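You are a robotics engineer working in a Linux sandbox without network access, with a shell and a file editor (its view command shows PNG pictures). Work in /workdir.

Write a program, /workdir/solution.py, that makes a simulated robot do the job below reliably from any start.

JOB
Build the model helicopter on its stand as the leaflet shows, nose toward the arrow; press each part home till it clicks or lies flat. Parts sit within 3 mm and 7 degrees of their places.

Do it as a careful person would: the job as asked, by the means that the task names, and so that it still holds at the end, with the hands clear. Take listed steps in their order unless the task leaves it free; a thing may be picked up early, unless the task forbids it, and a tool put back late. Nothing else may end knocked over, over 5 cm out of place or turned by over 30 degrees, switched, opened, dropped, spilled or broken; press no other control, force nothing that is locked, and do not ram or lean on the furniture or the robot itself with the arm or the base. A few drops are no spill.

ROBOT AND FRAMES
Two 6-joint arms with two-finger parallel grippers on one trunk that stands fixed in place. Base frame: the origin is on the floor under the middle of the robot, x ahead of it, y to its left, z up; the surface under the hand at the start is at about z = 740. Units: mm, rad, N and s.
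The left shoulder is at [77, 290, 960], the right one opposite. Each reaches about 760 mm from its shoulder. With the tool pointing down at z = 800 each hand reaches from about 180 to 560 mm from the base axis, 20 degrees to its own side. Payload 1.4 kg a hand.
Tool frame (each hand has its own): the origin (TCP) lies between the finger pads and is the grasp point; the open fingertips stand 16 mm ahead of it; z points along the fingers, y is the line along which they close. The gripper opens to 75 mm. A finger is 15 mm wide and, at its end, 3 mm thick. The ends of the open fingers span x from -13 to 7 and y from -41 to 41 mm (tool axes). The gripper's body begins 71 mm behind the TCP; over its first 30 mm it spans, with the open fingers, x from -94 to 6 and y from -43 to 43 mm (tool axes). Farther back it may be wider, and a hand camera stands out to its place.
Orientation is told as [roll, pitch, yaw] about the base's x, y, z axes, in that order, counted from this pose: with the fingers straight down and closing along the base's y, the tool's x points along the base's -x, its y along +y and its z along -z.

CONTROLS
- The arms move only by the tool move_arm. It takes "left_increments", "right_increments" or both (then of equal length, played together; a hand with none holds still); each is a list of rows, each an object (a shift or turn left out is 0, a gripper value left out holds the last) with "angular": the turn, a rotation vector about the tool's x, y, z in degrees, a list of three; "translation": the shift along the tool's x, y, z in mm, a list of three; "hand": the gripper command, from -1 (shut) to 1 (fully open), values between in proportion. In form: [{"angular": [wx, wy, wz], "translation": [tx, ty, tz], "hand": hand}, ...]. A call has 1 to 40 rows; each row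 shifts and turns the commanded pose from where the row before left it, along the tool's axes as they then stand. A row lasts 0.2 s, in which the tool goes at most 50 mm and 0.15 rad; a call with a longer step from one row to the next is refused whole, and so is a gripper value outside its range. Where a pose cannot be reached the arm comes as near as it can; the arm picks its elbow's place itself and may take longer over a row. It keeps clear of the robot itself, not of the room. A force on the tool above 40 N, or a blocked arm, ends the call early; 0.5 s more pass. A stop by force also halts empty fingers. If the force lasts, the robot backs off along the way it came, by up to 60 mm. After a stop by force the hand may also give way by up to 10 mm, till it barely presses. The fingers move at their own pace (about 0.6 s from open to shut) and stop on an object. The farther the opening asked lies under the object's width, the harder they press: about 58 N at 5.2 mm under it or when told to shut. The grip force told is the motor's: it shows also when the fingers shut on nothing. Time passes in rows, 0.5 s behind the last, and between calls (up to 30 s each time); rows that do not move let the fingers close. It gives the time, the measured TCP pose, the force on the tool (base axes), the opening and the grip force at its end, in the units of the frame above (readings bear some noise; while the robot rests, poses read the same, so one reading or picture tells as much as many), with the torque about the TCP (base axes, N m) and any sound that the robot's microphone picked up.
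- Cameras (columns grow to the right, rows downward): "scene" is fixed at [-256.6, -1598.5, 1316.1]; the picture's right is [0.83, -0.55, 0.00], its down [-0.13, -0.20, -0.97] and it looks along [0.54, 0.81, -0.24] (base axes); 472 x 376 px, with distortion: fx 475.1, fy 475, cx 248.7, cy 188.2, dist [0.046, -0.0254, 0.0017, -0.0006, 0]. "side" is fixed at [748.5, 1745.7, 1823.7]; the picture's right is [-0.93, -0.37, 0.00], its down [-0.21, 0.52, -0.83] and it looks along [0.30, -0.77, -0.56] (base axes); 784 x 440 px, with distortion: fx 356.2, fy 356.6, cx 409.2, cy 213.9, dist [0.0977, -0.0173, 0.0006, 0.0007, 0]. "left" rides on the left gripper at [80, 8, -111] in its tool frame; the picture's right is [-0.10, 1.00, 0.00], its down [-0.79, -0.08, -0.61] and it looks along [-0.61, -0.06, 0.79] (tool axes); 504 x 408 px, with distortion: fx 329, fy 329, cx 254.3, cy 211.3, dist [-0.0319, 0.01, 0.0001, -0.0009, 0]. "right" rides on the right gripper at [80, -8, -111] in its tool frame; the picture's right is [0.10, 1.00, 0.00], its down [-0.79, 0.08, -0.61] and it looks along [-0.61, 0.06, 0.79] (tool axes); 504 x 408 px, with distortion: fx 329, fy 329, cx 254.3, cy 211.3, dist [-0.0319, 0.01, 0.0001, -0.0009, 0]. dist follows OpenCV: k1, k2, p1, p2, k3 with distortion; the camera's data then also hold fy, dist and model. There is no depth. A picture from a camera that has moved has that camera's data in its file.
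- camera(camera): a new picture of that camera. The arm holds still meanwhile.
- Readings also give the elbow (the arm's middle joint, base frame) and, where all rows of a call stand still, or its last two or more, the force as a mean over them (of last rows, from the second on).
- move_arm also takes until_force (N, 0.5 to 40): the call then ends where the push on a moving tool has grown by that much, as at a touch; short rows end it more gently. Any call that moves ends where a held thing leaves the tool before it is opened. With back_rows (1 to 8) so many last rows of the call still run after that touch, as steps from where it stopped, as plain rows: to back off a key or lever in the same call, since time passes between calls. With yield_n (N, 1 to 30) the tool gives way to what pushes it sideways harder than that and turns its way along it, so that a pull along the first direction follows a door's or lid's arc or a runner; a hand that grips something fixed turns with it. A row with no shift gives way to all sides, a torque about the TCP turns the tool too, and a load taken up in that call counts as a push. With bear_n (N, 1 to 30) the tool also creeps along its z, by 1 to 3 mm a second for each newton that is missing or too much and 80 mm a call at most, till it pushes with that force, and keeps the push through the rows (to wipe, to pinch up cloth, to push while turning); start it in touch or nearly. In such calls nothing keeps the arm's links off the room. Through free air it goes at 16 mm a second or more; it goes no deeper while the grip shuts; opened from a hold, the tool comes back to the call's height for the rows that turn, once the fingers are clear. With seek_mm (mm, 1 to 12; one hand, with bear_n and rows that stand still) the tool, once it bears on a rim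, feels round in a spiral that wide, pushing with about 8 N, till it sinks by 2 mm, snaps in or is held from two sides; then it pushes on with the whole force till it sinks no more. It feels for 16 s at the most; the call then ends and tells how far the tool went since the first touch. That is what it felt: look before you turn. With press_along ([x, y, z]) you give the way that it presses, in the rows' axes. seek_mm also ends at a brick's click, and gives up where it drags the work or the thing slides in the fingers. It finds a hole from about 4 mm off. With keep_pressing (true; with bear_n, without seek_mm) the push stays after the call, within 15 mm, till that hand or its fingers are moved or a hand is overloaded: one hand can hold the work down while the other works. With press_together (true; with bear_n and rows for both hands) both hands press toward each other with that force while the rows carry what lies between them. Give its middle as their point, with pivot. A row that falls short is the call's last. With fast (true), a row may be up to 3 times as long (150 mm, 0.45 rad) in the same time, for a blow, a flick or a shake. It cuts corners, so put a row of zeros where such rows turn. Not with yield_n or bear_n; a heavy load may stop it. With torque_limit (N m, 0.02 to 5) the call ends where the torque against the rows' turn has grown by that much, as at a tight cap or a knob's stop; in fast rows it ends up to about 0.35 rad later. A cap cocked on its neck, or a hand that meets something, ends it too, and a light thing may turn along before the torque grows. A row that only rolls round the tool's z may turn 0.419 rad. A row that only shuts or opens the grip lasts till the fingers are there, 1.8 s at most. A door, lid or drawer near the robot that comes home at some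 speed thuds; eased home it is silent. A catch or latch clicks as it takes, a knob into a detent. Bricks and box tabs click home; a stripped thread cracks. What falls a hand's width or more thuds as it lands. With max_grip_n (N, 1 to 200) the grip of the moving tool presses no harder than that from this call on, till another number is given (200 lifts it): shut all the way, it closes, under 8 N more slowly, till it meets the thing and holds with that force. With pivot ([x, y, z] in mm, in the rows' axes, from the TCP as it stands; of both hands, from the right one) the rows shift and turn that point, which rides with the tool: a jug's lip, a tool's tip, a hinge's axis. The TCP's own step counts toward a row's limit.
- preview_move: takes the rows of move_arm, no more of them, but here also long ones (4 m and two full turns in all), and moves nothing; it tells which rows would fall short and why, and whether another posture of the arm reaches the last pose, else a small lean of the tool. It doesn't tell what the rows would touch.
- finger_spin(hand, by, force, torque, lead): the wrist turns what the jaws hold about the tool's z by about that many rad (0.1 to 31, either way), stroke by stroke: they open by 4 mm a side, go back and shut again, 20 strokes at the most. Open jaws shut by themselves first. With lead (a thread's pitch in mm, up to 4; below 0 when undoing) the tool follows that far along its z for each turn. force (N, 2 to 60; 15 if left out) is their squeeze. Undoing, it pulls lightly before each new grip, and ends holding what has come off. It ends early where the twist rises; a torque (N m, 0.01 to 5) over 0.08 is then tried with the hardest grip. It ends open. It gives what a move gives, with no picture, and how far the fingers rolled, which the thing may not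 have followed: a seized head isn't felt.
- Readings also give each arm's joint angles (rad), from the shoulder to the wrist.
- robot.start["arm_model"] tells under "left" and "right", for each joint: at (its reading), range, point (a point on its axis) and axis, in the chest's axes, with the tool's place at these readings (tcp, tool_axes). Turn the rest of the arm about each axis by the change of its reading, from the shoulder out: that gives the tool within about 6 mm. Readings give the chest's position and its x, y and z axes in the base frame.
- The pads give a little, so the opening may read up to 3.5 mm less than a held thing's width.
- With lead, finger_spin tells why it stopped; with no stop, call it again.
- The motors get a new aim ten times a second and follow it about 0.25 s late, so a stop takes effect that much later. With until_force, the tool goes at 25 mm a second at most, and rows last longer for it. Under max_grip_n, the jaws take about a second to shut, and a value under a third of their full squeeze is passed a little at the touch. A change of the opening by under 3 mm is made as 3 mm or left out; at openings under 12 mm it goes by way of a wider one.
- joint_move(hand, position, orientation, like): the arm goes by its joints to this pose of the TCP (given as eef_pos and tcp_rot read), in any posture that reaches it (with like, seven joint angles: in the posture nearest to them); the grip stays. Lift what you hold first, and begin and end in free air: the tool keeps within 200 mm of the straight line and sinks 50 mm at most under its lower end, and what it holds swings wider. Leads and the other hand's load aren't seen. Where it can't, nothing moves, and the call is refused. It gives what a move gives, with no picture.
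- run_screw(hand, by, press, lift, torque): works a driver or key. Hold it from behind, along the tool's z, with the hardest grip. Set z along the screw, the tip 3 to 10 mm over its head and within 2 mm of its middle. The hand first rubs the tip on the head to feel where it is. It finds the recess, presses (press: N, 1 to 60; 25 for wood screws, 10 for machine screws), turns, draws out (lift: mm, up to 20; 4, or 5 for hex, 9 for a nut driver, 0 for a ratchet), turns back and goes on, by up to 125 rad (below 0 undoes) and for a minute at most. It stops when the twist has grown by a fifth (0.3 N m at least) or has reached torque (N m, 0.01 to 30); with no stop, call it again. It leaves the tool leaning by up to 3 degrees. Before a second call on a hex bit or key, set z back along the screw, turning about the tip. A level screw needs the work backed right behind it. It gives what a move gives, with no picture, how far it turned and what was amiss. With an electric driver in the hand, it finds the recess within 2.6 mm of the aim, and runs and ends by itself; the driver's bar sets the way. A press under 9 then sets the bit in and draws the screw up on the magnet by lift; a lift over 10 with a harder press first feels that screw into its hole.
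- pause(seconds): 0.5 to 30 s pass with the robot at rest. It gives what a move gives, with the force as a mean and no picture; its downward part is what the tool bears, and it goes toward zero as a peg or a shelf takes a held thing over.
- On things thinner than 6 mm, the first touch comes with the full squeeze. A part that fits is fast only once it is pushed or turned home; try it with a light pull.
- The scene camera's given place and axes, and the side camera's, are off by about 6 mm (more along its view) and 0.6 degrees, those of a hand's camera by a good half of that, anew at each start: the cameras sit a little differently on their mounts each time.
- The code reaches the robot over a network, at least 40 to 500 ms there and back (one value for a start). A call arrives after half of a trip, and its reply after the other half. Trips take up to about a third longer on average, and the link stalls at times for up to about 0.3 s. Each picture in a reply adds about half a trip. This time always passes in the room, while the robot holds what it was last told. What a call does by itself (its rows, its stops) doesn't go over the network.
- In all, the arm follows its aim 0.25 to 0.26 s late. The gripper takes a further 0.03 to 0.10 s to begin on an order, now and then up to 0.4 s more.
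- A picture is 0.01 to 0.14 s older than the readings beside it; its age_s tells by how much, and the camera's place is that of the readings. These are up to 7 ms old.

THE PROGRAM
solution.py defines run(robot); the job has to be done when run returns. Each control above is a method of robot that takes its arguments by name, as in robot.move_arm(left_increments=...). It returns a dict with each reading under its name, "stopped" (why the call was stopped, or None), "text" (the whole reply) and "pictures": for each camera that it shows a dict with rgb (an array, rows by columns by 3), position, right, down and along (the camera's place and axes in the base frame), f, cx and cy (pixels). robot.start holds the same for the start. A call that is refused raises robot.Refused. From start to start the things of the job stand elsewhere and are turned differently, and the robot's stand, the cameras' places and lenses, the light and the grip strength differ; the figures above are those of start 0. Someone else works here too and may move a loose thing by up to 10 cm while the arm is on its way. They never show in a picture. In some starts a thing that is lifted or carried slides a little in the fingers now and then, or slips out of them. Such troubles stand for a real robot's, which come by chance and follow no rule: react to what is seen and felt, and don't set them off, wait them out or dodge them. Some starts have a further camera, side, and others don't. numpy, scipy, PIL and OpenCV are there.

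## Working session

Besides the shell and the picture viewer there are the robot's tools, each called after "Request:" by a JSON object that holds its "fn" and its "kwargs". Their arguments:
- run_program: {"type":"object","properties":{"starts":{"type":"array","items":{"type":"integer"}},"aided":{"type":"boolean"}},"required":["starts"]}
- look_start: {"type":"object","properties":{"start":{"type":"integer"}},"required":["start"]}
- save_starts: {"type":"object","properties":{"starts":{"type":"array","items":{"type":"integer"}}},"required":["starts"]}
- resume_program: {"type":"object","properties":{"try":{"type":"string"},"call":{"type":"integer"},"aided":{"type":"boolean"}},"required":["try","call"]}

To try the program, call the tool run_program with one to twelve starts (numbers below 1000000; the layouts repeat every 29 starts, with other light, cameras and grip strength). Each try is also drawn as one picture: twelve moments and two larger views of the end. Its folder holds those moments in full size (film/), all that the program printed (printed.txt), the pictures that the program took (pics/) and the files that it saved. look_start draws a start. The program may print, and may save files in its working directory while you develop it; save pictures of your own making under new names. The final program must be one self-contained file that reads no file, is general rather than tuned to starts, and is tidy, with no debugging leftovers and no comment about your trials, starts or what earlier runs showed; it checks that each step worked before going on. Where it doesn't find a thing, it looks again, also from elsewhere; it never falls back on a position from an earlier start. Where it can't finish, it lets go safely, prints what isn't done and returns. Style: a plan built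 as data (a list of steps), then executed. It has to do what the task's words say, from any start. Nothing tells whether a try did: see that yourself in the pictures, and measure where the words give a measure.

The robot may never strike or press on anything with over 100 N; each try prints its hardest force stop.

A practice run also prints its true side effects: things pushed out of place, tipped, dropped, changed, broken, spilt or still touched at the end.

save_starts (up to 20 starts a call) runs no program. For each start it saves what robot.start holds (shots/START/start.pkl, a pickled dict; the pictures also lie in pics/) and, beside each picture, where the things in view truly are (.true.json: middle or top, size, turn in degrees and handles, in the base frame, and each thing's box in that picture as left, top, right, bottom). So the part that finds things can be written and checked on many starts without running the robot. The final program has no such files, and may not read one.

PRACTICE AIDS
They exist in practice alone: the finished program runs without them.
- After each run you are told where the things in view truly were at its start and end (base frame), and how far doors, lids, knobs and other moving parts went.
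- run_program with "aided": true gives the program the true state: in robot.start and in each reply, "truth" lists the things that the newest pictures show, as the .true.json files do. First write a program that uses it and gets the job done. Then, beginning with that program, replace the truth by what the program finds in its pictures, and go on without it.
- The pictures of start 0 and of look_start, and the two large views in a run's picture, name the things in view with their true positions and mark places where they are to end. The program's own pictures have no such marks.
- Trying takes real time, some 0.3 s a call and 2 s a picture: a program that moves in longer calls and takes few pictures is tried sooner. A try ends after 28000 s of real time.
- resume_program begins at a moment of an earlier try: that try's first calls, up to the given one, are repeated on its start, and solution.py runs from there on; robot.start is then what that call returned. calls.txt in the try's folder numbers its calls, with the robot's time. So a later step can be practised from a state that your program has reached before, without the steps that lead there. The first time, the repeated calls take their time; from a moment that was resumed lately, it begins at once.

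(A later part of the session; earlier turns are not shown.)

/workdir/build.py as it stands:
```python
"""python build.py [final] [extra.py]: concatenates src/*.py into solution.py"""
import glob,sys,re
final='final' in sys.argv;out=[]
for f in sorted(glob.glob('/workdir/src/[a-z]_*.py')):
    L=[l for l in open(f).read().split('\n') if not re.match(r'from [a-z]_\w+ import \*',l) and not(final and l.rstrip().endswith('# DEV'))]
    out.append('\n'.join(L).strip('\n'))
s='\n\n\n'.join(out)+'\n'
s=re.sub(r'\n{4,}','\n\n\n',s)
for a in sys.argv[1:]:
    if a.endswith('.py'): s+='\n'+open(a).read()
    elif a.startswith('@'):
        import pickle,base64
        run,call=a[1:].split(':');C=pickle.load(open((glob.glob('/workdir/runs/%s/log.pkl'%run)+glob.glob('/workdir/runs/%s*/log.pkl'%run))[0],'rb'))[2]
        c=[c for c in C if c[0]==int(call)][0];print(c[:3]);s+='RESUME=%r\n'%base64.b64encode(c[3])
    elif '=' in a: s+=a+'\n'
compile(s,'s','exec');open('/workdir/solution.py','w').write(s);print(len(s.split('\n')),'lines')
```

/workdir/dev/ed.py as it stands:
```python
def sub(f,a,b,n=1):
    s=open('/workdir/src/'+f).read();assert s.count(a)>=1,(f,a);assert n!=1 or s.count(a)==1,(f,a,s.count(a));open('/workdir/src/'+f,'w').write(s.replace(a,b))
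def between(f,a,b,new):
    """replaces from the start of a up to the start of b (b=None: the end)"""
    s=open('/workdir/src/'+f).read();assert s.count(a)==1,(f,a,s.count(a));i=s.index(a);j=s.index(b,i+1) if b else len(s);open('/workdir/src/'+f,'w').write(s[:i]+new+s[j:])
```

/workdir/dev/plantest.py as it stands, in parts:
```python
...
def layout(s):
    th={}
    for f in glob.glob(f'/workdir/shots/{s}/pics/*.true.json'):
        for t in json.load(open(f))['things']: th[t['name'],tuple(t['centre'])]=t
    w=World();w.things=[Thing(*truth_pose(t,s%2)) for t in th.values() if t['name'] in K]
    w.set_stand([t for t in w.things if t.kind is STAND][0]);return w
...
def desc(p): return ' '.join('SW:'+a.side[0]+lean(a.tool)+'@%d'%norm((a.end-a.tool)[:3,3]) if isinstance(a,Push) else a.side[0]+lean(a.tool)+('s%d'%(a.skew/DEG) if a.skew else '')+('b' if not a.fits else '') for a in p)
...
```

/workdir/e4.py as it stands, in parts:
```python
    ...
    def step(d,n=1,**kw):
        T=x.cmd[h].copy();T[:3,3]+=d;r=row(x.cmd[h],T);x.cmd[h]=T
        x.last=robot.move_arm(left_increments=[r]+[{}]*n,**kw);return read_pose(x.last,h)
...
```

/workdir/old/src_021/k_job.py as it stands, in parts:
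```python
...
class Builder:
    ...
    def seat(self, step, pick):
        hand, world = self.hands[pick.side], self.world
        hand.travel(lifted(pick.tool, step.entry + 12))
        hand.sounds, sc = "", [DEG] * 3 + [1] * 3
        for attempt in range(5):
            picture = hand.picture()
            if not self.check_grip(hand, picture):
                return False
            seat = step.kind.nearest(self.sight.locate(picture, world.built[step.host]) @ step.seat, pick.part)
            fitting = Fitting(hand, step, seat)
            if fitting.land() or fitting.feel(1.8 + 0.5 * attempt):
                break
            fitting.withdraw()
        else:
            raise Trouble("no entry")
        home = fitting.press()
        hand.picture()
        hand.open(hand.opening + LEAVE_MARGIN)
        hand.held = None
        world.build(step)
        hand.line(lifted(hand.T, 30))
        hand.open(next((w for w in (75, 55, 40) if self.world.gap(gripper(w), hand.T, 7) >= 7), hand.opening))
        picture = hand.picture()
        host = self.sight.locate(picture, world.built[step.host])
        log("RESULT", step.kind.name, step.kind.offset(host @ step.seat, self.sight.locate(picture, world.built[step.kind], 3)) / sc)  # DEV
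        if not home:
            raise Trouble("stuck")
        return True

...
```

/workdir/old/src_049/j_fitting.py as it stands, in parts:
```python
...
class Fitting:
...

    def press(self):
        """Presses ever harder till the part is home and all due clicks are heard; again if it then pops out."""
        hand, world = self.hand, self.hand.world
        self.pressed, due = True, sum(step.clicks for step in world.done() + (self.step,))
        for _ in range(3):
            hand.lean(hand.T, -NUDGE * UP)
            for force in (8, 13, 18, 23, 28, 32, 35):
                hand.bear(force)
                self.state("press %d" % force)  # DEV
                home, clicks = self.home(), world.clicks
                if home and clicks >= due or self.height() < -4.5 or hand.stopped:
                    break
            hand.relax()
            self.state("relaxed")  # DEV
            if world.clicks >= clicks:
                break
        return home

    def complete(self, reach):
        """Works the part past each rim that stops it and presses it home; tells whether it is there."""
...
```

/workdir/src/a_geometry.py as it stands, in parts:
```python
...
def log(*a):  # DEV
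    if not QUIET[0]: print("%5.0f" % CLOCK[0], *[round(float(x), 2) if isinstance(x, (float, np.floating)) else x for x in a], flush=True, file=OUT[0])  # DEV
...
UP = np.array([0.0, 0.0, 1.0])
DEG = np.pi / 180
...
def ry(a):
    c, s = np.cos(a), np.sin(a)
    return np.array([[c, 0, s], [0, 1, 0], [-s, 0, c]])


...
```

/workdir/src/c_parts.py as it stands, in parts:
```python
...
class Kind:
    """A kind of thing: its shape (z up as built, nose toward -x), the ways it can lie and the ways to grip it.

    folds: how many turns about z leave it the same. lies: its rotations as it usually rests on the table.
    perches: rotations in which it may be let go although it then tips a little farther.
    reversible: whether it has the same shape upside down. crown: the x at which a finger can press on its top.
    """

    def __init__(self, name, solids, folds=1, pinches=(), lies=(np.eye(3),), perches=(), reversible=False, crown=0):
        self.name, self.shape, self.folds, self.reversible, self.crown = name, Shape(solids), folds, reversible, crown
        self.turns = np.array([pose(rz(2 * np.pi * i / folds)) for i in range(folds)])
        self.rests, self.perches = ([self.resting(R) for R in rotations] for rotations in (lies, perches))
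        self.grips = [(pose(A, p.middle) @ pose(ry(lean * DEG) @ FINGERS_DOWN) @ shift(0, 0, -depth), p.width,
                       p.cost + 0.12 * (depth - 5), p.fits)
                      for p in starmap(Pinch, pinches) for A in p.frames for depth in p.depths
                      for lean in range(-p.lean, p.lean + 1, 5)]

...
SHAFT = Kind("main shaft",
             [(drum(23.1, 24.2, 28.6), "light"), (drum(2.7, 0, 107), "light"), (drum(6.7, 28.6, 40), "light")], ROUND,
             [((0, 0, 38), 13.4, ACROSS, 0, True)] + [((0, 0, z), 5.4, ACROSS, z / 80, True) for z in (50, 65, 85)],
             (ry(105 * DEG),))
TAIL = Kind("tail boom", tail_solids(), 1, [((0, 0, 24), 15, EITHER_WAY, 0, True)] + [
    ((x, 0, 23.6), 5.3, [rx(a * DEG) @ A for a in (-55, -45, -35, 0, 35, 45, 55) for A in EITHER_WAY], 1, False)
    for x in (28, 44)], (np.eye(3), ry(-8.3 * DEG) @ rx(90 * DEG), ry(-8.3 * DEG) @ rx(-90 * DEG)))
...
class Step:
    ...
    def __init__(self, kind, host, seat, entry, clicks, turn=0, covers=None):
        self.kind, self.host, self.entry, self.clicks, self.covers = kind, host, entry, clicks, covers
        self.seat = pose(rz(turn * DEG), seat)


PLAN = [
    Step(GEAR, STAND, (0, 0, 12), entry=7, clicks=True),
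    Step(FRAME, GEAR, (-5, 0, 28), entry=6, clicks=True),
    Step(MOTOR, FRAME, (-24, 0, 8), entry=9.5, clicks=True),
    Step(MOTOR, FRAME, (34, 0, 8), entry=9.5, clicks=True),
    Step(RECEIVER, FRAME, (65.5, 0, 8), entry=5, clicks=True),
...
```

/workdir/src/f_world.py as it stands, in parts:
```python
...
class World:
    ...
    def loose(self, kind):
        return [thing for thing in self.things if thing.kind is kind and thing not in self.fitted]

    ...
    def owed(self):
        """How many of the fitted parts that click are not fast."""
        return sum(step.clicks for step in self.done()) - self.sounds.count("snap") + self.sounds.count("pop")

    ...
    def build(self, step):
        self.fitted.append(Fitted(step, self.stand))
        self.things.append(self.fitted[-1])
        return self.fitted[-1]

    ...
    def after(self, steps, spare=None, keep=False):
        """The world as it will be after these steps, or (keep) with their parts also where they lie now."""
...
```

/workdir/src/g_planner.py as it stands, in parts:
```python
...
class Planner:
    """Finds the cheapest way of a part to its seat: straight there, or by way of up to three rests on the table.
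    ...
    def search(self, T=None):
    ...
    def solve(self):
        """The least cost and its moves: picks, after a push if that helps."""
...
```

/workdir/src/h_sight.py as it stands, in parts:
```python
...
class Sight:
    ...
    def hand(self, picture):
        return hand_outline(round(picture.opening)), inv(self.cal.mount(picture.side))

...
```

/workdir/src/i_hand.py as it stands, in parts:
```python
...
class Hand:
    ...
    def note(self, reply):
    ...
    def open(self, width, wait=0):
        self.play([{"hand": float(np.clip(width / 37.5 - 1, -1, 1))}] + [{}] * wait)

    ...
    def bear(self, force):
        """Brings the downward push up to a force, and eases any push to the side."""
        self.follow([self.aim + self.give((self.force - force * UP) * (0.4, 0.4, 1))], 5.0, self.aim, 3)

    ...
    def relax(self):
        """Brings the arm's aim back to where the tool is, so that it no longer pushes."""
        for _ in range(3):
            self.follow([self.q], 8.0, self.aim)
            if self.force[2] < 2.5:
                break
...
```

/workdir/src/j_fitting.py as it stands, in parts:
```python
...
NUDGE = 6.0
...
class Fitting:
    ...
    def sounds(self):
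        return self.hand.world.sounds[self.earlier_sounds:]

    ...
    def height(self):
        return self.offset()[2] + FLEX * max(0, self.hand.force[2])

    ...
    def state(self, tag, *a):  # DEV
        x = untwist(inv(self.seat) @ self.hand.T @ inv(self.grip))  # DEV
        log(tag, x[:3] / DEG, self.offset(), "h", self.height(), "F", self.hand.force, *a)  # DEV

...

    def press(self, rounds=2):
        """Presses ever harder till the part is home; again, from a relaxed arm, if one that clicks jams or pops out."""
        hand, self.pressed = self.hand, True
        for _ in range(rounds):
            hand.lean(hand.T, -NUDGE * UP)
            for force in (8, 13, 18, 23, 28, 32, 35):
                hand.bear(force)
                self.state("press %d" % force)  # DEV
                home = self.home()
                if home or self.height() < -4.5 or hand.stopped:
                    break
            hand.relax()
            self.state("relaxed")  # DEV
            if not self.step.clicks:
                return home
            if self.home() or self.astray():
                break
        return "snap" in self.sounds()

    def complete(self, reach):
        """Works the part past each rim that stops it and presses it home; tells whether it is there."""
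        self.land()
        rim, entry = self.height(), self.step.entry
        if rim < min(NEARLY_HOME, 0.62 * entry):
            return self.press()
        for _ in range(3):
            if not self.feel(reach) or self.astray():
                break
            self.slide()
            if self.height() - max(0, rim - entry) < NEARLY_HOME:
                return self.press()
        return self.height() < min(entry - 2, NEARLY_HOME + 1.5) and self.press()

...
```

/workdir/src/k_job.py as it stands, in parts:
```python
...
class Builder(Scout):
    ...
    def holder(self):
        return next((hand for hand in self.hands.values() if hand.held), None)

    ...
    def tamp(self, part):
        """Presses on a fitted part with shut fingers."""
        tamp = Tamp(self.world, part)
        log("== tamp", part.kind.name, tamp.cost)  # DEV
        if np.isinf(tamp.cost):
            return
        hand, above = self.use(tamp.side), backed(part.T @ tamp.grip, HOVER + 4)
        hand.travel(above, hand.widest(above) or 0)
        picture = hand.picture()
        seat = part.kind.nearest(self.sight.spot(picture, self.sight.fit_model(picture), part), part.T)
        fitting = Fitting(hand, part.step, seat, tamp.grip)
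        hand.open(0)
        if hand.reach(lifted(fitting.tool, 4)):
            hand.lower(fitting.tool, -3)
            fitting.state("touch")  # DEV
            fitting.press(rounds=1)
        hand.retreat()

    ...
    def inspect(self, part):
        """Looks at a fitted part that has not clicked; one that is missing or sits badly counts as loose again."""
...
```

```bash
cd /workdir && grep -v "CHECK\|model\|locate" runs/052_start152/log.txt | cut -c1-125 | head -110
```

```text
  742 == main shaft l-65w4
  752    held q 0.6 0.66 76 [ 0.1 -1.2 -0.1 -1.1 -0.1  2.7]
  760 land [0.2 0.4 0.2] [-0.8 -0.2 18. ] h 18.15 F [-1.6 -0.2  0.6]
  768 low [0.  0.4 0.2] [ 0.1 -0.3  7.2] h 7.84 F [-0.5  0.4  2.5]
  771 low [ 0.6 -0.8  0.3] [-0.2  1.3  3.5] h 5.42 F [-0.2 -1.3  7.7]
  772 low [ 0.7 -1.6  0.3] [-0.2  1.7  1.9] h 3.86 F [ 1.8 -1.3  8. ]
  773 slide [ 0.9 -2.   0.2] [-0.8  1.7  0.9] h 2.93 F [-1.5 -0.8  8. ]
  776 press 8 [ 0.7 -2.5  0.3] [0.  1.7 0.3] h 2.34 F [ 1.1 -0.6  8.1]
  779 press 13 [ 1.  -3.4  0.1] [-0.3  2.4 -3.1] h -0.08 F [ 1.8 -0.7 12.1]
  781 press 18 [ 1.2 -3.6  0.1] [-0.7  2.9 -5.3] h -0.75 F [ 1.8 -0.2 18.1]
  784 press 23 [ 1.5 -3.8 -0. ] [-2.1  3.5 -8.2] h -2.44 F [ 1.9 -1.2 22.9]
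  786 press 28 [ 1.7 -4.  -0.1] [ -3.    3.8 -10.6] h -4.02 F [-1.  -0.9 26.4]
  788 press 32 [ 2.5 -4.2 -0.2] [ -5.3   4.4 -16.8] h -9.2 F [ 0.5 -0.7 30.2]
  796 relaxed [ 1.6 -2.1  0.5] [0.1 0.6 3.3] h 3.66 F [-1.1  0.6  1.4]
  800 press 8 [ 1.8 -3.2  0.4] [-0.2  2.5 -0.9] h 1.1 F [-0.2 -0.6  7.9]
  802 press 13 [ 1.8 -3.4  0.2] [-0.8  2.5 -3.2] h -0.08 F [ 0.5 -0.3 12.6]
  805 press 18 [ 2.1 -3.6 -0. ] [-1.7  3.1 -5.2] h -0.91 F [-0.5 -0.9 17.1]
  808 press 23 [ 2.3 -4.1 -0.2] [-3.7  3.4 -9.1] h -3.46 F [ 1.4 -0.8 22.7]
  810 press 28 [ 2.4 -4.3 -0.3] [ -4.1   3.6 -11.4] h -4.45 F [ 2.1 -1.1 27.6]
  812 press 32 [ 2.7 -4.5 -0.1] [ -5.8   4.3 -17.4] h -10.0 F [ 1.4 -1.  29.7]
  819 relaxed [ 1.4 -2.8  0.5] [0.2 1.3 2.5] h 2.81 F [-1.4  0.1  1.1]
  823 == main shaft l-64w4
  828    held q 0.51 0.67 75 [ 0.2 -1.9 -0.1 -1.7 -0.2  3.9]
  840 land [-0.1  0.2 -0.1] [-0.1 -0.5 16.1] h 16.21 F [0.2 0.3 0.4]
  844 low [-0.3  0.1  0. ] [-0.1 -0.2  7.5] h 8.14 F [-1.8  0.8  2.4]
  847 low [ 0.3 -1.3  0.1] [0.  2.3 2.3] h 4.37 F [ 1.4 -0.6  8.2]
  848 slide [ 0.5 -1.8 -0.1] [-0.5  2.1  1.6] h 3.5 F [-0.7 -0.7  7.4]
  851 press 8 [ 1.  -1.8 -0.2] [-2.   0.8  1.1] h 3.23 F [-0.1  0.3  8.7]
  854 press 13 [ 1.3 -1.9 -0.2] [-2.1  1.2 -0.5] h 2.76 F [ 2.5 -0.1 13. ]
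  856 press 18 [ 1.5 -2.2 -0.1] [-1.3  2.8 -2.7] h 1.6 F [ 2.  -0.5 17.4]
  858 press 23 [ 1.5 -2.5 -0.1] [-1.7  3.6 -5.4] h 0.17 F [ 0.7 -0.6 22.4]
  861 press 28 [ 2.1 -2.6 -0.1] [-3.6  4.2 -8.7] h -1.9 F [ 0.1 -0.4 27.3]
  863 press 32 [ 2.7 -4.3 -0.4] [ -5.4   7.2 -17.1] h -9.34 F [ 0.7 -1.1 30.9]
  870 relaxed [ 1.1 -3.2 -0.4] [0.3 3.1 1.8] h 2.27 F [-2.9  0.3  1.9]
  875 press 8 [ 1.3 -3.8 -0.5] [ 0.1  4.6 -1.3] h 0.63 F [-0.9  0.2  7.6]
  877 press 13 [ 1.3 -4.  -0.4] [-1.2  4.8 -3.8] h -0.61 F [ 0.9 -1.  12.8]
  880 press 18 [ 1.6 -4.1 -0.7] [-1.4  5.  -5.8] h -1.44 F [-0.6  0.2 17.6]
  882 press 23 [ 2.  -4.3 -0.8] [-2.8  5.4 -8.4] h -2.79 F [ 0.6 -0.3 22.6]
  885 press 28 [ 2.1 -4.6 -0.8] [ -3.7   6.7 -11.7] h -4.91 F [ 2.5 -1.  27. ]
  891 relaxed [ 1.2 -3.3 -0.5] [0.5 3.1 1.8] h 2.06 F [-1.   0.8  1.2]
  895 == main shaft l-63w4
  900    held q 0.43 0.62 76 [-0.  -3.8 -0.5 -1.4 -0.   2.9]
  905    held q 0.47 0.49 77 [ 0.2 -1.6  0.3  0.2 -0.1 -1.9]
  916 land [0. 0. 0.] [ 0.3 -0.1 18.5] h 19.09 F [-1.7  0.6  2.3]
  916 low [0. 0. 0.] [ 0.3 -0.1 18.5] h 19.09 F [-1.7  0.6  2.3]
  919 low [ 0.2 -2.6 -0.5] [-1.1  3.7  0.7] h 1.36 F [ 1.2 -2.5  2.5]
  919 slide [ 0.2 -2.6 -0.5] [-1.1  3.7  0.7] h 1.36 F [ 1.2 -2.5  2.5]
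  922 press 8 [ 0.2 -3.8 -0.5] [-0.4  4.4 -3.5] h -1.13 F [ 2.5 -0.8  9.6]
  924 press 13 [ 0.5 -4.6 -0.6] [ 0.1  4.7 -6.3] h -3.51 F [ 1.1 -1.7 11. ]
  927 press 18 [ 0.5 -5.4 -0.8] [-0.5  5.4 -9.3] h -5.05 F [ 1.8 -1.8 17.2]
  930 relaxed [ 0.2 -4.2 -0.6] [ 0.2  3.5 -1.9] h -1.7 F [-2.  0.  1.]
  934 press 8 [ 0.4 -4.7 -0.6] [ 0.4  4.3 -4.8] h -2.76 F [ 1.8 -0.7  8.3]
  937 press 13 [ 0.4 -5.2 -0.7] [ 0.2  5.  -7.2] h -4.2 F [-0.6 -0.9 12.1]
  940 press 18 [ 0.5 -5.5 -0.6] [-0.5  5.2 -9.4] h -5.18 F [-0.5 -0.8 17.1]
  943 relaxed [ 0.2 -4.4 -0.4] [ 0.9  3.6 -1.9] h -1.43 F [-1.3  0.2  2. ]
  946 == main shaft l+40w4 l+50w5 l-54w5
  960    held q 0.41 0.56 76 [-0.2 -4.7 -0.8 -0.5  0.1  1.5]
  964    held q 0.34 0.51 75 [-0.2 -4.5 -0.8 -0.3  0.   1.2]
  964 slid
  978 set down [-2.   3.9 -1.6] None [-0.8  1.1 -0. ]
  984 == main shaft l+50w5 l-54w5
  999 down [-0.1 -0.7  0.6] None [ 0.3 -0.5  0.2]
 1000 shut [ 0.4 -2.   2.1] width 4.8 5.4 [-0.4  0.4  0.4]
 1000 grip [ 0.   0.4  0.4  4.5  0.3 -1. ] q 0.54 120 [(np.float64(0.54), 120), (np.float64(0.6), 119)]
 1002 == main shaft l-55w4
 1013    held q 0.48 0.49 120 [ 0.2 -0.6 -0.8  0.3 -0.2 -0.6]
 1022 land [-0.   0.1  0.1] [-0.3 -0.5 18.8] h 18.93 F [-1.5 -0.1  0.5]
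 1034 low [0.  0.6 0.1] [ 0.1 -1.5 -2.2] h -1.52 F [0.8 1.3 2.9]
 1034 slide [0.  0.6 0.1] [ 0.1 -1.5 -2.2] h -1.52 F [0.8 1.3 2.9]
 1038 press 8 [0.5 0.4 0.1] [-1.4  0.3 -5.2] h -3.37 F [-0.1  0.1  7.4]
 1041 press 13 [ 0.6 -0.3 -0.1] [-2.5  0.9 -7.7] h -4.66 F [ 0.3 -0.5 12.3]
 1044 relaxed [0.1 1.1 0.1] [-1.  -1.3 -1.5] h -1.22 F [0.8 0.4 1. ]
 1048 press 8 [ 0.4  0.4 -0.1] [-1.7  0.1 -5.7] h -3.82 F [ 0.8 -0.4  7.3]
 1051 press 13 [0.5 0.3 0. ] [-2.   0.5 -7.9] h -4.66 F [ 2.  -0.2 12.9]
 1054 relaxed [0.1 1.1 0.2] [-1.2 -1.7 -1.6] h -1.58 F [-0.6  0.4  0.2]
 1057 == main shaft l-54w4
 1062    held q 0.49 0.59 121 [ 0.4 -2.  -0.6 -1.3 -0.2  3.6]
 1072 land [ 0.1  0.1 -0.3] [ 0.  -0.  18.1] h 18.17 F [-1.6  0.5  0.3]
 1082 low [-0.2  0.4 -0.2] [ 0.5 -0.6  1.3] h 1.89 F [-2.   1.7  2.5]
 1082 slide [-0.2  0.4 -0.2] [ 0.5 -0.6  1.3] h 1.89 F [-2.   1.7  2.5]
 1086 press 8 [ 0.3  0.4 -0.3] [-2.1  0.4 -2.4] h -0.24 F [2.3 0.2 8.5]
 1089 press 13 [ 0.5  0.4 -0.5] [-2.4  1.2 -4.3] h -1.21 F [-1.1 -0.5 12.4]
 1091    > heard: snap
 1091 press 18 [ 0.8  0.1 -0.5] [-3.4  0.8 -7.5] h -3.21 F [ 0.2  0.2 17. ]
 1097 relaxed [-0.2  1.4 -0.7] [-0.1 -0.5  0.4] h 0.66 F [-2.5 -0.1  1.1]
```

```bash
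cd /workdir && python - <<'E'
import glob,re,collections
import numpy as np
rows=[];snaps=collections.defaultdict(list);early=[]
for f in sorted(glob.glob('runs/0[3-5]*/log.txt')):
    if int(f[5:8])<33: continue
    lines=open(f).read().split('\n')
    cur=None;last=None;tries=[]
    for l in lines:
        if ' == ' in l:
            txt=l.split('== ')[1]
            m=re.match(r'([a-z ]+?) ((?:[lr][+-]|PUSH).*)',txt)
            cur=(m[1],m[2]) if m else None
            if cur and len(cur[1].split())%2==0: last=cur[1].split()[0]
        elif cur and re.match(r'\s*\d+ land',l):
            tries.append(dict(kind=cur[0],grip=cur[1],pick=last,ev=[],snap=False,run=f[5:-8]))
        if cur and tries and re.match(r'\s*\d+ (land|low|leg|press \d+|relaxed) ',l):
            m=re.search(r'\[\s*(\S+)\s+(\S+)\s+(\S+?)\s*\] \[.*?\] h (-?[\d.]+) F \[\s*(\S+)\s+(\S+)\s+(\S+?)\s*\]',l)
            tries[-1]['ev'].append((l.split()[1],float(m[2]),float(m[4]),float(m[7])))
        if cur and tries and 'heard: snap' in l: tries[-1]['snap']=True
    rows+=tries
print('shaft tries: pick, seat grip, first stop h, relaxed tilt, snap force')
S=[t for t in rows if t['kind']=='main shaft']
def lean(t): return int(re.match(r'[lr]([+-]\d+)',t['grip'])[1])
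for t in sorted(S,key=lean):
    lows=[e for e in t['ev'] if e[0]=='low']; rel=[e for e in t['ev'] if e[0]=='relaxed']; P=[e for e in t['ev'] if e[0]=='press']
    if lean(t)<-50: print('%-13s %-12s %-8s stop %5s tilt %5s %s %s'%(t['run'],t['pick'],t['grip'],lows[0][2] if lows else '-',rel[0][1] if rel else '-','SNAP' if t['snap'] else 'none',P[-1][3] if P else ''))
print('others',[(lean(t),t['snap']) for t in S if lean(t)>=-50])
print()
D=collections.defaultdict(list)
for t in rows:
    P=[e for e in t['ev'] if e[0]=='press']
    if t['snap'] and P:
        D[t['kind']].append((P[-1][3],P[0][2]-P[-2][2] if len(P)>1 else 0,P[-2][2] if len(P)>1 else 0))
    elif P and t['kind'] in('landing gear','frame','motor','receiver','main shaft','canopy','tail boom','flybar'):
        early.append((t['run'],t['kind'],t['grip'],' '.join('%.0f/%.0f'%(e[2],e[3]) for e in P)))
for k,v in D.items():
    v=np.array(v);print(k,len(v),'force pct',np.percentile(v[:,0],[50,90,100]).round(),'drop before the snap',np.percentile(v[:,1],[50,90,100]).round(1),'lowest h',v[:,2].min())
for e in early: print(*e)
E
```

```text
shaft tries: pick, seat grip, first stop h, relaxed tilt, snap force
042_start66   r+45/t-28w5  r-71w4   stop  5.41 tilt  -3.2 SNAP 27.2
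042_start68   r+45/t28w5   r-70w4   stop  1.14 tilt   0.2 SNAP 16.9
034_start56   l+56/t43w5   l-69w4   stop  3.72 tilt   2.3 SNAP 17.7
042_start67   r+35w5       r-69w4   stop  7.89 tilt  -3.4 none 5.8
038_start46   r+39s18w5    r-65w4   stop  2.07 tilt   1.5 SNAP 17.2
038_start56   l+56/t43w5   l-65w4   stop  3.81 tilt   2.4 SNAP 17.4
042_start62   r+40w5       r-65w4   stop  1.26 tilt   0.8 SNAP 16.4
047_start128  l+42/t14w5   l-65w4   stop  7.66 tilt  -4.1 SNAP 28.4
047_start133  r+39s18w5    r-65w5   stop  1.86 tilt   0.8 SNAP 13.8
050_start152  l+39s18w5    l-65w4   stop  7.42 tilt  -2.0 none 30.1
052_start152  None         l-65w4   stop  7.84 tilt  -2.1 none 29.7
038_start41   l+39w5       l-64w4   stop  7.95 tilt  -3.2 none 31.7
038_start41   l+39w5       l-64w4   stop   6.7 tilt  -2.7 SNAP 28.2
042_start65   l+40s18w5    l-64w4   stop  9.64 tilt  -5.2 SNAP 31.0
050_start152  l+39s18w5    l-64w4   stop  7.35 tilt  -3.0 none 26.7
050_start152  l+39s18w5    l-64w4   stop   8.0 tilt  -2.5 none 30.2
052_start152  None         l-64w4   stop  8.14 tilt  -3.2 none 27.0
052_start152  None         l-63w4   stop 19.09 tilt  -4.2 none 17.1
038_start48   r+45w5       r-60w4   stop  4.69 tilt   0.6 SNAP 18.5
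042_start59   r+45w5       r-60w4   stop   2.6 tilt   0.8 SNAP 12.7
042_start67   r+35w5       r-60w4   stop  3.86 tilt   0.7 SNAP 18.2
043_start71   r+45w5       r-60w5   stop   0.5 tilt   0.2 SNAP 18.7
034_start28   l+45w5       l-59w5   stop  2.21 tilt  -1.5 SNAP 27.6
034_start41   l+45w5       l-59w4   stop  0.46 tilt  -0.9 SNAP 22.3
038_start57   l+45w5       l-59w5   stop  1.78 tilt  -1.2 SNAP 28.4
043_start74   r+45w5       r-59w4   stop  3.73 tilt   1.6 SNAP 13.0
043_start76   r+45w5       r-59w4   stop  2.11 tilt   1.0 SNAP 17.6
047_start135  r+45w5       r-59w5   stop  0.58 tilt   0.3 SNAP 18.4
047_start144  l+45w5       l-59w5   stop  0.73 tilt   0.7 SNAP 18.2
034_start29   r+49w5       r-55w4   stop  2.02 tilt   0.6 SNAP 17.8
038_start34   r+50w5       r-55w4   stop  1.75 tilt   0.1 SNAP 18.2
038_start51   r+49w5       r-55w4   stop  2.79 tilt   0.3 SNAP 18.0
038_start52   l+50w5       l-55w5   stop  1.61 tilt  -0.3 SNAP 18.3
042_start58   r+50w5       r-55w4   stop  0.44 tilt   0.5 SNAP 18.5
043_start84   l+50w5       l-55w4   stop  0.09 tilt   0.5 SNAP 17.7
047_start121  r+50w5       r-55w4   stop  1.57 tilt  -0.0 SNAP 17.5
047_start122  l+50w5       l-55w4   stop   0.5 tilt   0.6 SNAP 19.1
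047_start140  l+50w5       l-55w4   stop  0.87 tilt   1.2 SNAP 17.5
052_start152  l+50w5       l-55w4   stop -1.52 tilt   1.1 none 12.9
034_start1    r+50w5       r-54w4   stop  0.74 tilt   0.3 SNAP 13.4
034_start11   r+50w5       r-54w4   stop  1.78 tilt  -0.1 SNAP 17.1
034_start31   l+50w5       l-54w4   stop  0.81 tilt   0.2 SNAP 18.3
034_start34   r+50w5       r-54w4   stop   1.7 tilt   0.8 SNAP 19.0
034_start51   r+50w5       r-54w4   stop  3.59 tilt  -0.1 SNAP 18.9
034_start52   l+50w5       l-54w5   stop  0.82 tilt  -0.3 SNAP 17.5
038_start35   l+50w5       l-54w4   stop  0.26 tilt   0.4 SNAP 18.5
038_start40   r+50w5       r-54w4   stop  1.61 tilt   0.4 SNAP 17.5
042_start60   l+50w5       l-54w4   stop  2.17 tilt   0.6 SNAP 18.4
042_start85   l+50w5       l-54w4   stop  2.28 tilt   0.1 SNAP 18.3
043_start72   r+50w5       r-54w4   stop  2.45 tilt   0.1 SNAP 16.8
043_start73   r+50w5       r-54w4   stop   0.2 tilt   0.7 SNAP 18.2
047_start127  l+50w5       l-54w4   stop  2.27 tilt   0.7 SNAP 13.7
047_start138  r+49w5       r-54w5   stop  1.48 tilt   0.3 SNAP 12.9
047_start139  l+50w5       l-54w5   stop  0.65 tilt   1.3 SNAP 18.1
050_start152  l+50w5       l-54w4   stop -1.68 tilt   0.7 none 12.1
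050_start152  l+50w5       l-54w4   stop  0.16 tilt   1.5 SNAP 17.2
052_start152  l+50w5       l-54w4   stop  1.89 tilt   1.4 SNAP 17.0
others [(50, True), (0, True), (-5, True)]

receiver 51 force pct [17. 18. 19.] drop before the snap [0.  0.1 0.7] lowest h -0.89
landing gear 51 force pct [17. 19. 19.] drop before the snap [0.  0.4 2.7] lowest h 0.26
frame 51 force pct [18. 18. 19.] drop before the snap [-0.1  0.4  0.8] lowest h -0.67
motor 101 force pct [13. 18. 23.] drop before the snap [0.  0.7 1. ] lowest h -3.69
main shaft 50 force pct [18. 27. 31.] drop before the snap [0.3 1.1 6.4] lowest h -3.37
canopy 50 force pct [18. 18. 26.] drop before the snap [-0.   0.7  1.1] lowest h -1.28
tail boom 48 force pct [18. 19. 19.] drop before the snap [-0.   0.3  0.7] lowest h -1.01
flybar 45 force pct [14. 18. 19.] drop before the snap [0.  0.3 0.8] lowest h -0.45
upper rotor 1 force pct [7. 7. 7.] drop before the snap [0. 0. 0.] lowest h 0.0
034_start11 landing gear l+0w29 5/8 5/13 6/18 6/23 6/27 3/31 3/35
034_start11 tail boom r+12w15 -3/7 -4/11 -4/10 -4/10 -4/9 -4/10 -4/10
034_start11 tail boom r+12w15 -7/7
034_start11 tail boom r+17w15 -0/8 0/13 1/16 1/15 1/16 1/17 1/16
034_start11 tail boom r+20w15 -7/7
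034_start11 tail boom r+5w15 9/6 10/14 9/17 -3/18 -3/22 -3/21 -3/20
034_start51 canopy l-14w46 1/8 1/12 1/18 1/22 1/22 1/21 1/21
034_start51 canopy l+9w45 5/8 6/13 6/18 4/23 3/27 -0/31 9/38
034_start56 landing gear r+4w29 4/8 4/13 5/18 5/22 4/28 -0/30 -1/34
034_start56 flybar r+4w17 3/8 3/13 3/17 -3/21 -4/27 -7/31
034_start56 flybar r-5w17 -3/5 -2/15 -2/19 -2/21 -2/27 -6/31
034_start56 flybar r+4w17 -3/7 -2/13 -3/17 -3/24 -3/28 -7/31
034_start56 flybar r+15w17 6/6 7/14 5/17 -6/18
034_start56 flybar r+14w17 0/7 -0/13 -1/18 -3/22 -8/26
034_start56 flybar r+15w17 0/7 -0/11 -1/19 -10/19
038_start40 canopy l+10w47 1/8 0/13 0/18 -0/22 -2/28 -7/31
038_start41 main shaft l-64w4 2/8 1/12 1/18 0/23 -1/27 -6/32
038_start46 motor l-46/t-13w17 8/8 8/13 7/17 5/22 2/27 -1/31 9/34
038_start51 flybar r+15w14 2/6
038_start56 landing gear r+4w29 4/8 4/12 5/19 5/23 4/27 0/30 0/34
038_start56 landing gear r+4w29 4/8 4/13 5/17 5/23 4/27 0/31 1/34
042_start62 landing gear l+14w29 4/8 4/14 4/18 4/22 2/28 -2/32 -2/34
042_start67 main shaft r-69w4 4/9 4/13 4/17 4/23 2/28 16/32 3/6
042_start67 canopy l-20w46 4/8 3/13 2/17 -0/23 -8/26
043_start74 canopy l+14w46 2/9 2/12 3/18 2/22 1/28 -2/31 -2/34
047_start127 canopy l+15w45 1/7 1/13 1/19 -1/21 -5/27
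047_start133 landing gear l+0w29 3/8 3/13 3/18 3/23 1/27 -3/31 -3/35
047_start133 landing gear l+0w29 3/7 3/14 3/18 3/22 2/27 -3/31 -3/34
047_start138 landing gear l+0w29 4/8 4/13 4/19 5/22 3/28 0/31 -0/35
050_start152 main shaft l-65w4 3/10 1/12 -1/18 -2/22 -4/27 -10/30
050_start152 main shaft l-64w4 1/8 0/12 -1/18 -2/22 -5/27
050_start152 main shaft l-64w4 4/6 1/13 -0/18 -2/22 -4/27 -9/30
050_start152 main shaft l-54w4 -4/9 -5/12
052_start152 main shaft l-65w4 2/8 -0/12 -1/18 -2/23 -4/26 -9/30 1/8 -0/13 -1/17 -3/23 -4/28 -10/30
052_start152 main shaft l-64w4 3/9 3/13 2/17 0/22 -2/27 -9/31 1/8 -1/13 -1/18 -3/23 -5/27
052_start152 main shaft l-63w4 -1/10 -4/11 -5/17 -3/8 -4/12 -5/17
052_start152 main shaft l-55w4 -3/7 -5/12 -4/7 -5/13
```

```bash
cd /workdir && python - <<'E'
import sys; sys.path.insert(0,'dev')
from ed import *
between('j_fitting.py','    def press(self, rounds=2):','    def complete(self','''    def press(self):
        """Presses ever harder till the part is home or gives way; again if it then pops out."""
        hand, self.pressed = self.hand, True
        for _ in range(3):
            hand.lean(hand.T, -NUDGE * UP)
            floor = min(self.height() - 5.5, -4.5)
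            for force in (8, 13, 18, 23, 28, 32, 35):
                hand.bear(force)
                self.state("press %d" % force)  # DEV
                home, heard = self.home(), len(self.sounds())
                if home or self.height() < floor or hand.stopped:
                    break
            hand.relax()
            self.state("relaxed")  # DEV
            if "pop" not in self.sounds()[heard:]:
                break
        return "snap" in self.sounds() if self.step.clicks else home

''')
sub('k_job.py','fitting.press(rounds=1)','fitting.press()')
sub('c_parts.py','''crown: the x at which a finger can press on its top.
''','''crown: the x at which a finger can press on its top.
    steepest: the most degrees that the fingers may lean when they fit it.
''')
sub('c_parts.py','''    def __init__(self, name, solids, folds=1, pinches=(), lies=(np.eye(3),), perches=(), reversible=False, crown=0):
''','''    def __init__(self, name, solids, folds=1, pinches=(), lies=(np.eye(3),), perches=(), reversible=False, crown=0,
                 steepest=90):
''')
sub('c_parts.py','p.cost + 0.12 * (depth - 5), p.fits)','p.cost + 0.12 * (depth - 5), p.fits and abs(lean) <= steepest)')
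sub('c_parts.py','''             (ry(105 * DEG),))
TAIL''','''             (ry(105 * DEG),), steepest=60)
TAIL''')
E
cat dev/plantest.py | head -50; ls shots | wc -l
```

```text
import sys,json,glob,time
sys.path.insert(0,'/workdir/src')
from k_job import *
np.set_printoptions(precision=1,suppress=True,linewidth=220)
K={'building stand':STAND,'flight battery':BATTERY,'swashplate':SWASHPLATE,'lower rotor':LOWER_ROTOR,'upper rotor':UPPER_ROTOR,'rotor spacer':SPACER,'landing gear':GEAR,'helicopter frame':FRAME,'main shaft':SHAFT,'tail boom':TAIL,'shaft block':BLOCK,'motor':MOTOR,'receiver':RECEIVER,'canopy':CANOPY,'flybar':FLYBAR}
def truth_pose(t,alt=0):
    k=K[t['name']];rest=k.rests[0][0]
    if k is TAIL and t['tilt']: rest=k.rests[1+alt][0]
    if k is SHAFT and not t['tilt']: rest=lifted(IN_BLOCK,TABLE)
    if k is MOTOR and not t['tilt']: rest=k.rests[1][0]
    T=placed(0,0,t['yaw']*DEG,rest);T[:2,3]+=np.array(t['centre'][:2])-move(T,k.shape.middle)[:2];return k,T
def layout(s):
    th={}
    for f in glob.glob(f'/workdir/shots/{s}/pics/*.true.json'):
        for t in json.load(open(f))['things']: th[t['name'],tuple(t['centre'])]=t
    w=World();w.things=[Thing(*truth_pose(t,s%2)) for t in th.values() if t['name'] in K]
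    w.set_stand([t for t in w.things if t.kind is STAND][0]);return w
def lean(T): return '%+d'%(np.degrees(np.arccos(-T[2,2]))*(-1 if T[2,0]>0 else 1))+('/t%d'%np.degrees(np.arcsin(T[2,1])) if abs(T[2,1])>.05 else '')
def desc(p): return ' '.join('SW:'+a.side[0]+lean(a.tool)+'@%d'%norm((a.end-a.tool)[:3,3]) if isinstance(a,Push) else a.side[0]+lean(a.tool)+('s%d'%(a.skew/DEG) if a.skew else '')+('b' if not a.fits else '') for a in p)
def do(w,part,moves):
    w.things.remove(part);T=moves[0].after if isinstance(moves[0],Push) else moves[1].station.T
    w.things.append(Thing(part.kind,T))
if __name__=='__main__':
  for s in (map(int,sys.argv[1:]) if sys.argv[1:] else range(29)):
    w=layout(s);out=[];t0=time.time();b=Builder.__new__(Builder);b.world=w;b.early_moves_left={st:4 for st in PLAN}
    for i,st in enumerate(PLAN):
        while (e:=min(b.early_moves(),key=lambda a:a[0],default=None)):
            e=(e[2],e[3],e[1]);b.early_moves_left[e[0]]-=1
            out.append('[%d:%s %.0f %s]'%(i,e[1].kind.name[:5],e[1].later,desc(e[2])));do(w,*e[1:])
        c=w.loose(st.kind)
        if c:
            (cost,p),part=min(((Planner(w,st,x).solve(),x) for x in c),key=lambda a:a[0][0])
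            if cost>(12 if st.kind not in(MOTOR,SHAFT,TAIL) else 16): out.append('%s %.0f(%s)'%(st.kind.name[:5],cost,desc(p)))
            w.things.remove(part)
        else: out.append(st.kind.name[:5]+'?')
        w.build(st)
    print(s,'%ds'%(time.time()-t0),'; '.join(out),flush=True)
40
```

```bash
cd /workdir && (timeout 570 python dev/plantest.py $(seq 0 2 28) > /tmp/pa.txt 2>&1 & timeout 570 python dev/plantest.py $(seq 1 2 27) > /tmp/pb.txt 2>&1; wait); cat /tmp/pa.txt /tmp/pb.txt | sort -n | python -c "
import sys,re
for l in sys.stdin:
    parts=l.strip().split('; ')
    head=' '.join(l.split()[:2])
    print(head, [re.sub(r'^\d+ \d+s ','',p) for p in parts if 'main' in p or 'inf(' in p])
"
```

```text
0 55s []
1 20s []
2 47s []
3 82s []
4 66s []
5 155s []
6 55s []
7 17s []
8 23s []
9 31s []
10 75s []
11 135s []
12 121s []
13 48s []
14 48s []
15 36s []
16 40s []
```

```bash
cd /workdir && cat > /tmp/sh.py <<'E'
import sys
sys.path.insert(0,'/workdir/dev')
from plantest import *
for s in map(int,sys.argv[1:]):
    w=layout(s); part=w.loose(SHAFT)
    if not part: print(s,'no shaft'); continue
    part=part[0]; later=w.after(PLAN[:6],part)
    cost,p=Planner(later,PLAN[6],part).solve()
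    print(s,'%.1f'%cost,desc(p),flush=True)
E
(timeout 560 python /tmp/sh.py $(seq 0 2 28) > /tmp/pa.txt 2>&1 & timeout 560 python /tmp/sh.py $(seq 1 2 27) > /tmp/pb.txt 2>&1; wait); cat /tmp/pa.txt /tmp/pb.txt | sort -n
```

```text
                                                                                                                                    ~~~~^^^^^^^^
                                                                                                                                    ~~~~^^^^^^^^
                        ~~~~^^^
                        ~~~~^^^
                        ~~~~~^^~~~~~~~~~~~~~~~~~~~~~~~~~~~~~~~~~~~~~~~~~~~~~~~~~~~~~~~
                        ~~~~~^^~~~~~~~~~~~~~~~~~~~~~~~~~~~~~~~~~~~~~~~~~~~~~~~~~~~~~~~
                        ~~~~~~~~^^^^^^^^^^^^^^^^^^^^^^^^^^^^^^^^^^^^^^^^^^^^^^^^^^^^^^^^^^^^^^^^^^^^^^^^^^^^^^^^^^^^^^^^^^^^^^^^^^^^^^^^^^^^^^^^^^^^^^^^^^^^^^^^^^^^^^^^^^^^^^^^^^^^^^^^^^^^^^^^^^^^^^^^^^^^^^^^^^^^^^^^^^^^^^^
                        ~~~~~~~~^^^^^^^^^^^^^^^^^^^^^^^^^^^^^^^^^^^^^^^^^^^^^^^^^^^^^^^^^^^^^^^^^^^^^^^^^^^^^^^^^^^^^^^^^^^^^^^^^^^^^^^^^^^^^^^^^^^^^^^^^^^^^^^^^^^^^^^^^^^^^^^^^^^^^^^^^^^^^^^^^^^^^^^^^^^^^^^^^^^^^^^^^^^^^^^
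    def desc(p): return ' '.join('SW:'+a.side[0]+lean(a.tool)+'@%d'%norm((a.end-a.tool)[:3,3]) if isinstance(a,Push) else a.side[0]+lean(a.tool)+('s%d'%(a.skew/DEG) if a.skew else '')+('b' if not a.fits else '') for a in p)
    def desc(p): return ' '.join('SW:'+a.side[0]+lean(a.tool)+'@%d'%norm((a.end-a.tool)[:3,3]) if isinstance(a,Push) else a.side[0]+lean(a.tool)+('s%d'%(a.skew/DEG) if a.skew else '')+('b' if not a.fits else '') for a in p)
    def desc(p): return ' '.join('SW:'+a.side[0]+lean(a.tool)+'@%d'%norm((a.end-a.tool)[:3,3]) if isinstance(a,Push) else a.side[0]+lean(a.tool)+('s%d'%(a.skew/DEG) if a.skew else '')+('b' if not a.fits else '') for a in p)
    def desc(p): return ' '.join('SW:'+a.side[0]+lean(a.tool)+'@%d'%norm((a.end-a.tool)[:3,3]) if isinstance(a,Push) else a.side[0]+lean(a.tool)+('s%d'%(a.skew/DEG) if a.skew else '')+('b' if not a.fits else '') for a in p)
    def lean(T): return '%+d'%(np.degrees(np.arccos(-T[2,2]))*(-1 if T[2,0]>0 else 1))+('/t%d'%np.degrees(np.arcsin(T[2,1])) if abs(T[2,1])>.05 else '')
    def lean(T): return '%+d'%(np.degrees(np.arccos(-T[2,2]))*(-1 if T[2,0]>0 else 1))+('/t%d'%np.degrees(np.arcsin(T[2,1])) if abs(T[2,1])>.05 else '')
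    print(s,'%.1f'%cost,desc(p),flush=True)
    print(s,'%.1f'%cost,desc(p),flush=True)
  File "/tmp/sh.py", line 9, in <module>
  File "/tmp/sh.py", line 9, in <module>
  File "/workdir/dev/plantest.py", line 18, in lean
  File "/workdir/dev/plantest.py", line 18, in lean
  File "/workdir/dev/plantest.py", line 19, in <genexpr>
  File "/workdir/dev/plantest.py", line 19, in <genexpr>
  File "/workdir/dev/plantest.py", line 19, in desc
  File "/workdir/dev/plantest.py", line 19, in desc
  def lean(T): return '%+d'%(np.degrees(np.arccos(-T[2,2]))*(-1 if T[2,0]>0 else 1))+('/t%d'%np.degrees(np.arcsin(T[2,1])) if abs(T[2,1])>.05 else '')
  def lean(T): return '%+d'%(np.degrees(np.arccos(-T[2,2]))*(-1 if T[2,0]>0 else 1))+('/t%d'%np.degrees(np.arcsin(T[2,1])) if abs(T[2,1])>.05 else '')
/workdir/dev/plantest.py:18: RuntimeWarning: invalid value encountered in arccos
/workdir/dev/plantest.py:18: RuntimeWarning: invalid value encountered in arccos
0 8.4 r+50 r-54
Traceback (most recent call last):
Traceback (most recent call last):
ValueError: cannot convert float NaN to integer
ValueError: cannot convert float NaN to integer
1 8.7 r+50 r-54
2 14.2 r+9b r+9b l+50 l-54
3 14.2 r+24b r+24b l+50 l-54
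5 10.4 r+47/t14 r-59
7 13.5 l+17/t14b l+9b r+50 r-54
9 15.2 l+39/t28b l+29b r+50 r-54
11 11.8 r+45s18 r-59
13 8.8 l+45 l-59
15 8.4 r+50 r-54
17 8.4 r+50 r-54
```

```bash
cd /workdir && sed -i 's/np.arccos(-T\[2,2\])/np.arccos(min(1,-T[2,2]))/' dev/plantest.py && grep -n "arccos\|arcsin" src/*.py | grep -v DEV | cut -c1-170; (timeout 560 python /tmp/sh.py 4 6 8 10 12 14 16 18 20 > /tmp/pa.txt 2>&1 & timeout 560 python /tmp/sh.py 19 21 22 23 24 25 26 27 28 > /tmp/pb.txt 2>&1; wait); cat /tmp/pa.txt /tmp/pb.txt | sort -n | cut -c1-150
```

```text
src/b_arm.py:47:    bend = np.arccos(np.clip(k, -1, straightest))
src/b_arm.py:50:    q = np.stack([-s * a, q2, q3, b + np.pi - q2 - q3, np.pi / 2 - s * np.arcsin(np.clip(aside[..., 2], -1, 1)),
src/g_planner.py:61:        lean, tilt = np.arccos(-self.tools[:, 2, 2].clip(-1, 1)), np.arcsin(self.tools[:, 2, 1])
src/g_planner.py:139:        cost = 2 * MOVE_COST + distance / 30 + 3 * np.arccos(-tools[:, 2, 2]) ** 2
src/g_planner.py:167:        cost = np.arccos(-grips[:, 2, 2].clip(-1, 1)) ** 2 + world.crowding(hull_points(tools[0], self.OPENING))
src/g_planner.py:191:        cost = (np.arccos(-grips[:, 2, 2].clip(-1, 1)) / 0.5) ** 2 + world.crowding(hull_points(tools, 0.0))
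4 13.0 r+0b r+0b l+50 l-54
6 11.6 l+47/t-14s18 l-59
8 14.5 r+28/t14b r+24b l+50 l-54
10 8.4 r+50 r-54
12 13.1 r-14/t14b r+0b l+50 l-54
14 8.4 r+50 r-54
16 8.4 r+50 r-54
18 9.3 r+47/t14 r-59
19 13.2 r-14/t-14b r+0b r+50 r-54
20 13.2 r+45 r+45
21 5.0 r-10 r-10
22 8.4 r+50 r-54
23 18.2 r+57/t56b r+24b l+50 l-54
24 8.4 l+50 l-54
25 4.9 r-4 r-4
26 11.6 r+47/t-14s18 r-59
27 13.0 r+0b r+0b l+50 l-54
28 8.8 l+45 l-59
```

```bash
cd /workdir && cat > dev/xpop.py <<'E'
_begin = begin
def begin(robot):
    b = _begin(robot)
    hand = b.holder(); step = hand.held.step; hand.held = None
    sounds = list(b.world.sounds)
    for h in b.hands.values():
        h.note(robot.start); h.aim = h.q
    b.world.sounds = sounds + ["snap", "pop"]
    b.inspect(b.world.build(step))
    log("owed", b.world.owed(), len(b.world.fitted))
    return b
E
python build.py dev/xpop.py @038_start51:342 STEPS=5
```

```text
(342, 4, True)
2643 lines
```

Request:
{"fn": "resume_program", "kwargs": {"try": "038_start51", "call": 362}}

```text
start 51: the program ran to its end; ended at 1173 s after 197 calls; force stops 0; side effects: none; picture: runs/053_start51/film.png
truly, at the start (base frame, mm): building stand middle [395.0, 27.0, 749.0], turned 8.0 degrees; flight battery middle [637.0, 401.0, 749.0], turned -162.0 degrees; swashplate middle [638.0, -348.0, 746.0], turned -111.0 degrees; lower rotor middle [676.0, 129.0, 747.0], turned -94.0 degrees; rotor spacer middle [463.0, -97.0, 749.0], turned -85.0 degrees; upper rotor middle [678.0, -216.0, 747.0], turned 179.0 degrees; landing gear middle [413.0, 190.0, 757.0], turned -172.0 degrees; helicopter frame middle [608.0, 207.0, 758.0], turned -90.0 degrees; motor middle [341.0, -228.0, 749.0], turned -1.0 degrees; motor middle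 [432.0, -291.0, 749.0], turned 176.0 degrees; main shaft middle [513.0, -322.0, 756.0], turned -138.0 degrees; receiver middle [421.0, -225.0, 749.0], turned -109.0 degrees; tail boom middle [419.0, -145.0, 757.0], turned 1.0 degrees; canopy middle [517.0, 363.0, 761.0], turned 176.0 degrees; flybar middle [575.0, -86.0, 749.0], turned 135.0 degrees; shaft block middle [622.0, -280.0, 755.0], turned -90.0 degrees
truly, at the end (base frame, mm): building stand middle [428.0, 28.0, 749.0], turned 7.0 degrees; flight battery middle [637.0, 401.0, 749.0], turned -162.0 degrees; swashplate middle [638.0, -348.0, 746.0], turned -111.0 degrees; lower rotor middle [676.0, 129.0, 747.0], turned -94.0 degrees; rotor spacer middle [463.0, -97.0, 749.0], turned -85.0 degrees; upper rotor middle [678.0, -216.0, 747.0], turned 179.0 degrees; landing gear middle [428.0, 28.0, 769.0], turned -173.0 degrees; helicopter frame middle [423.0, 28.0, 798.0], turned 6.0 degrees; motor middle [457.0, 31.0, 806.0], turned -83.0 degrees; motor middle [400.0, 25.0, 806.0], turned 142.0 degrees; main shaft middle [513.0, -322.0, 756.0], turned -138.0 degrees; receiver middle [488.0, 35.0, 797.0], turned -173.0 degrees; tail boom middle [419.0, -145.0, 757.0], turned 1.0 degrees; canopy middle [517.0, 363.0, 761.0], turned 176.0 degrees; flybar middle [333.0, -390.0, 749.0], turned 30.0 degrees; dust cover middle [315.0, -750.0, 779.0], turned -90.0 degrees
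Not done: fit the battery; fit the main shaft; fit the canopy; fit the tail boom; fit the swashplate; fit the lower rotor; fit the spacer; fit the upper rotor; fit the flybar
148 MB, cpu 11, time 1173, calls 539, pictures 27
```

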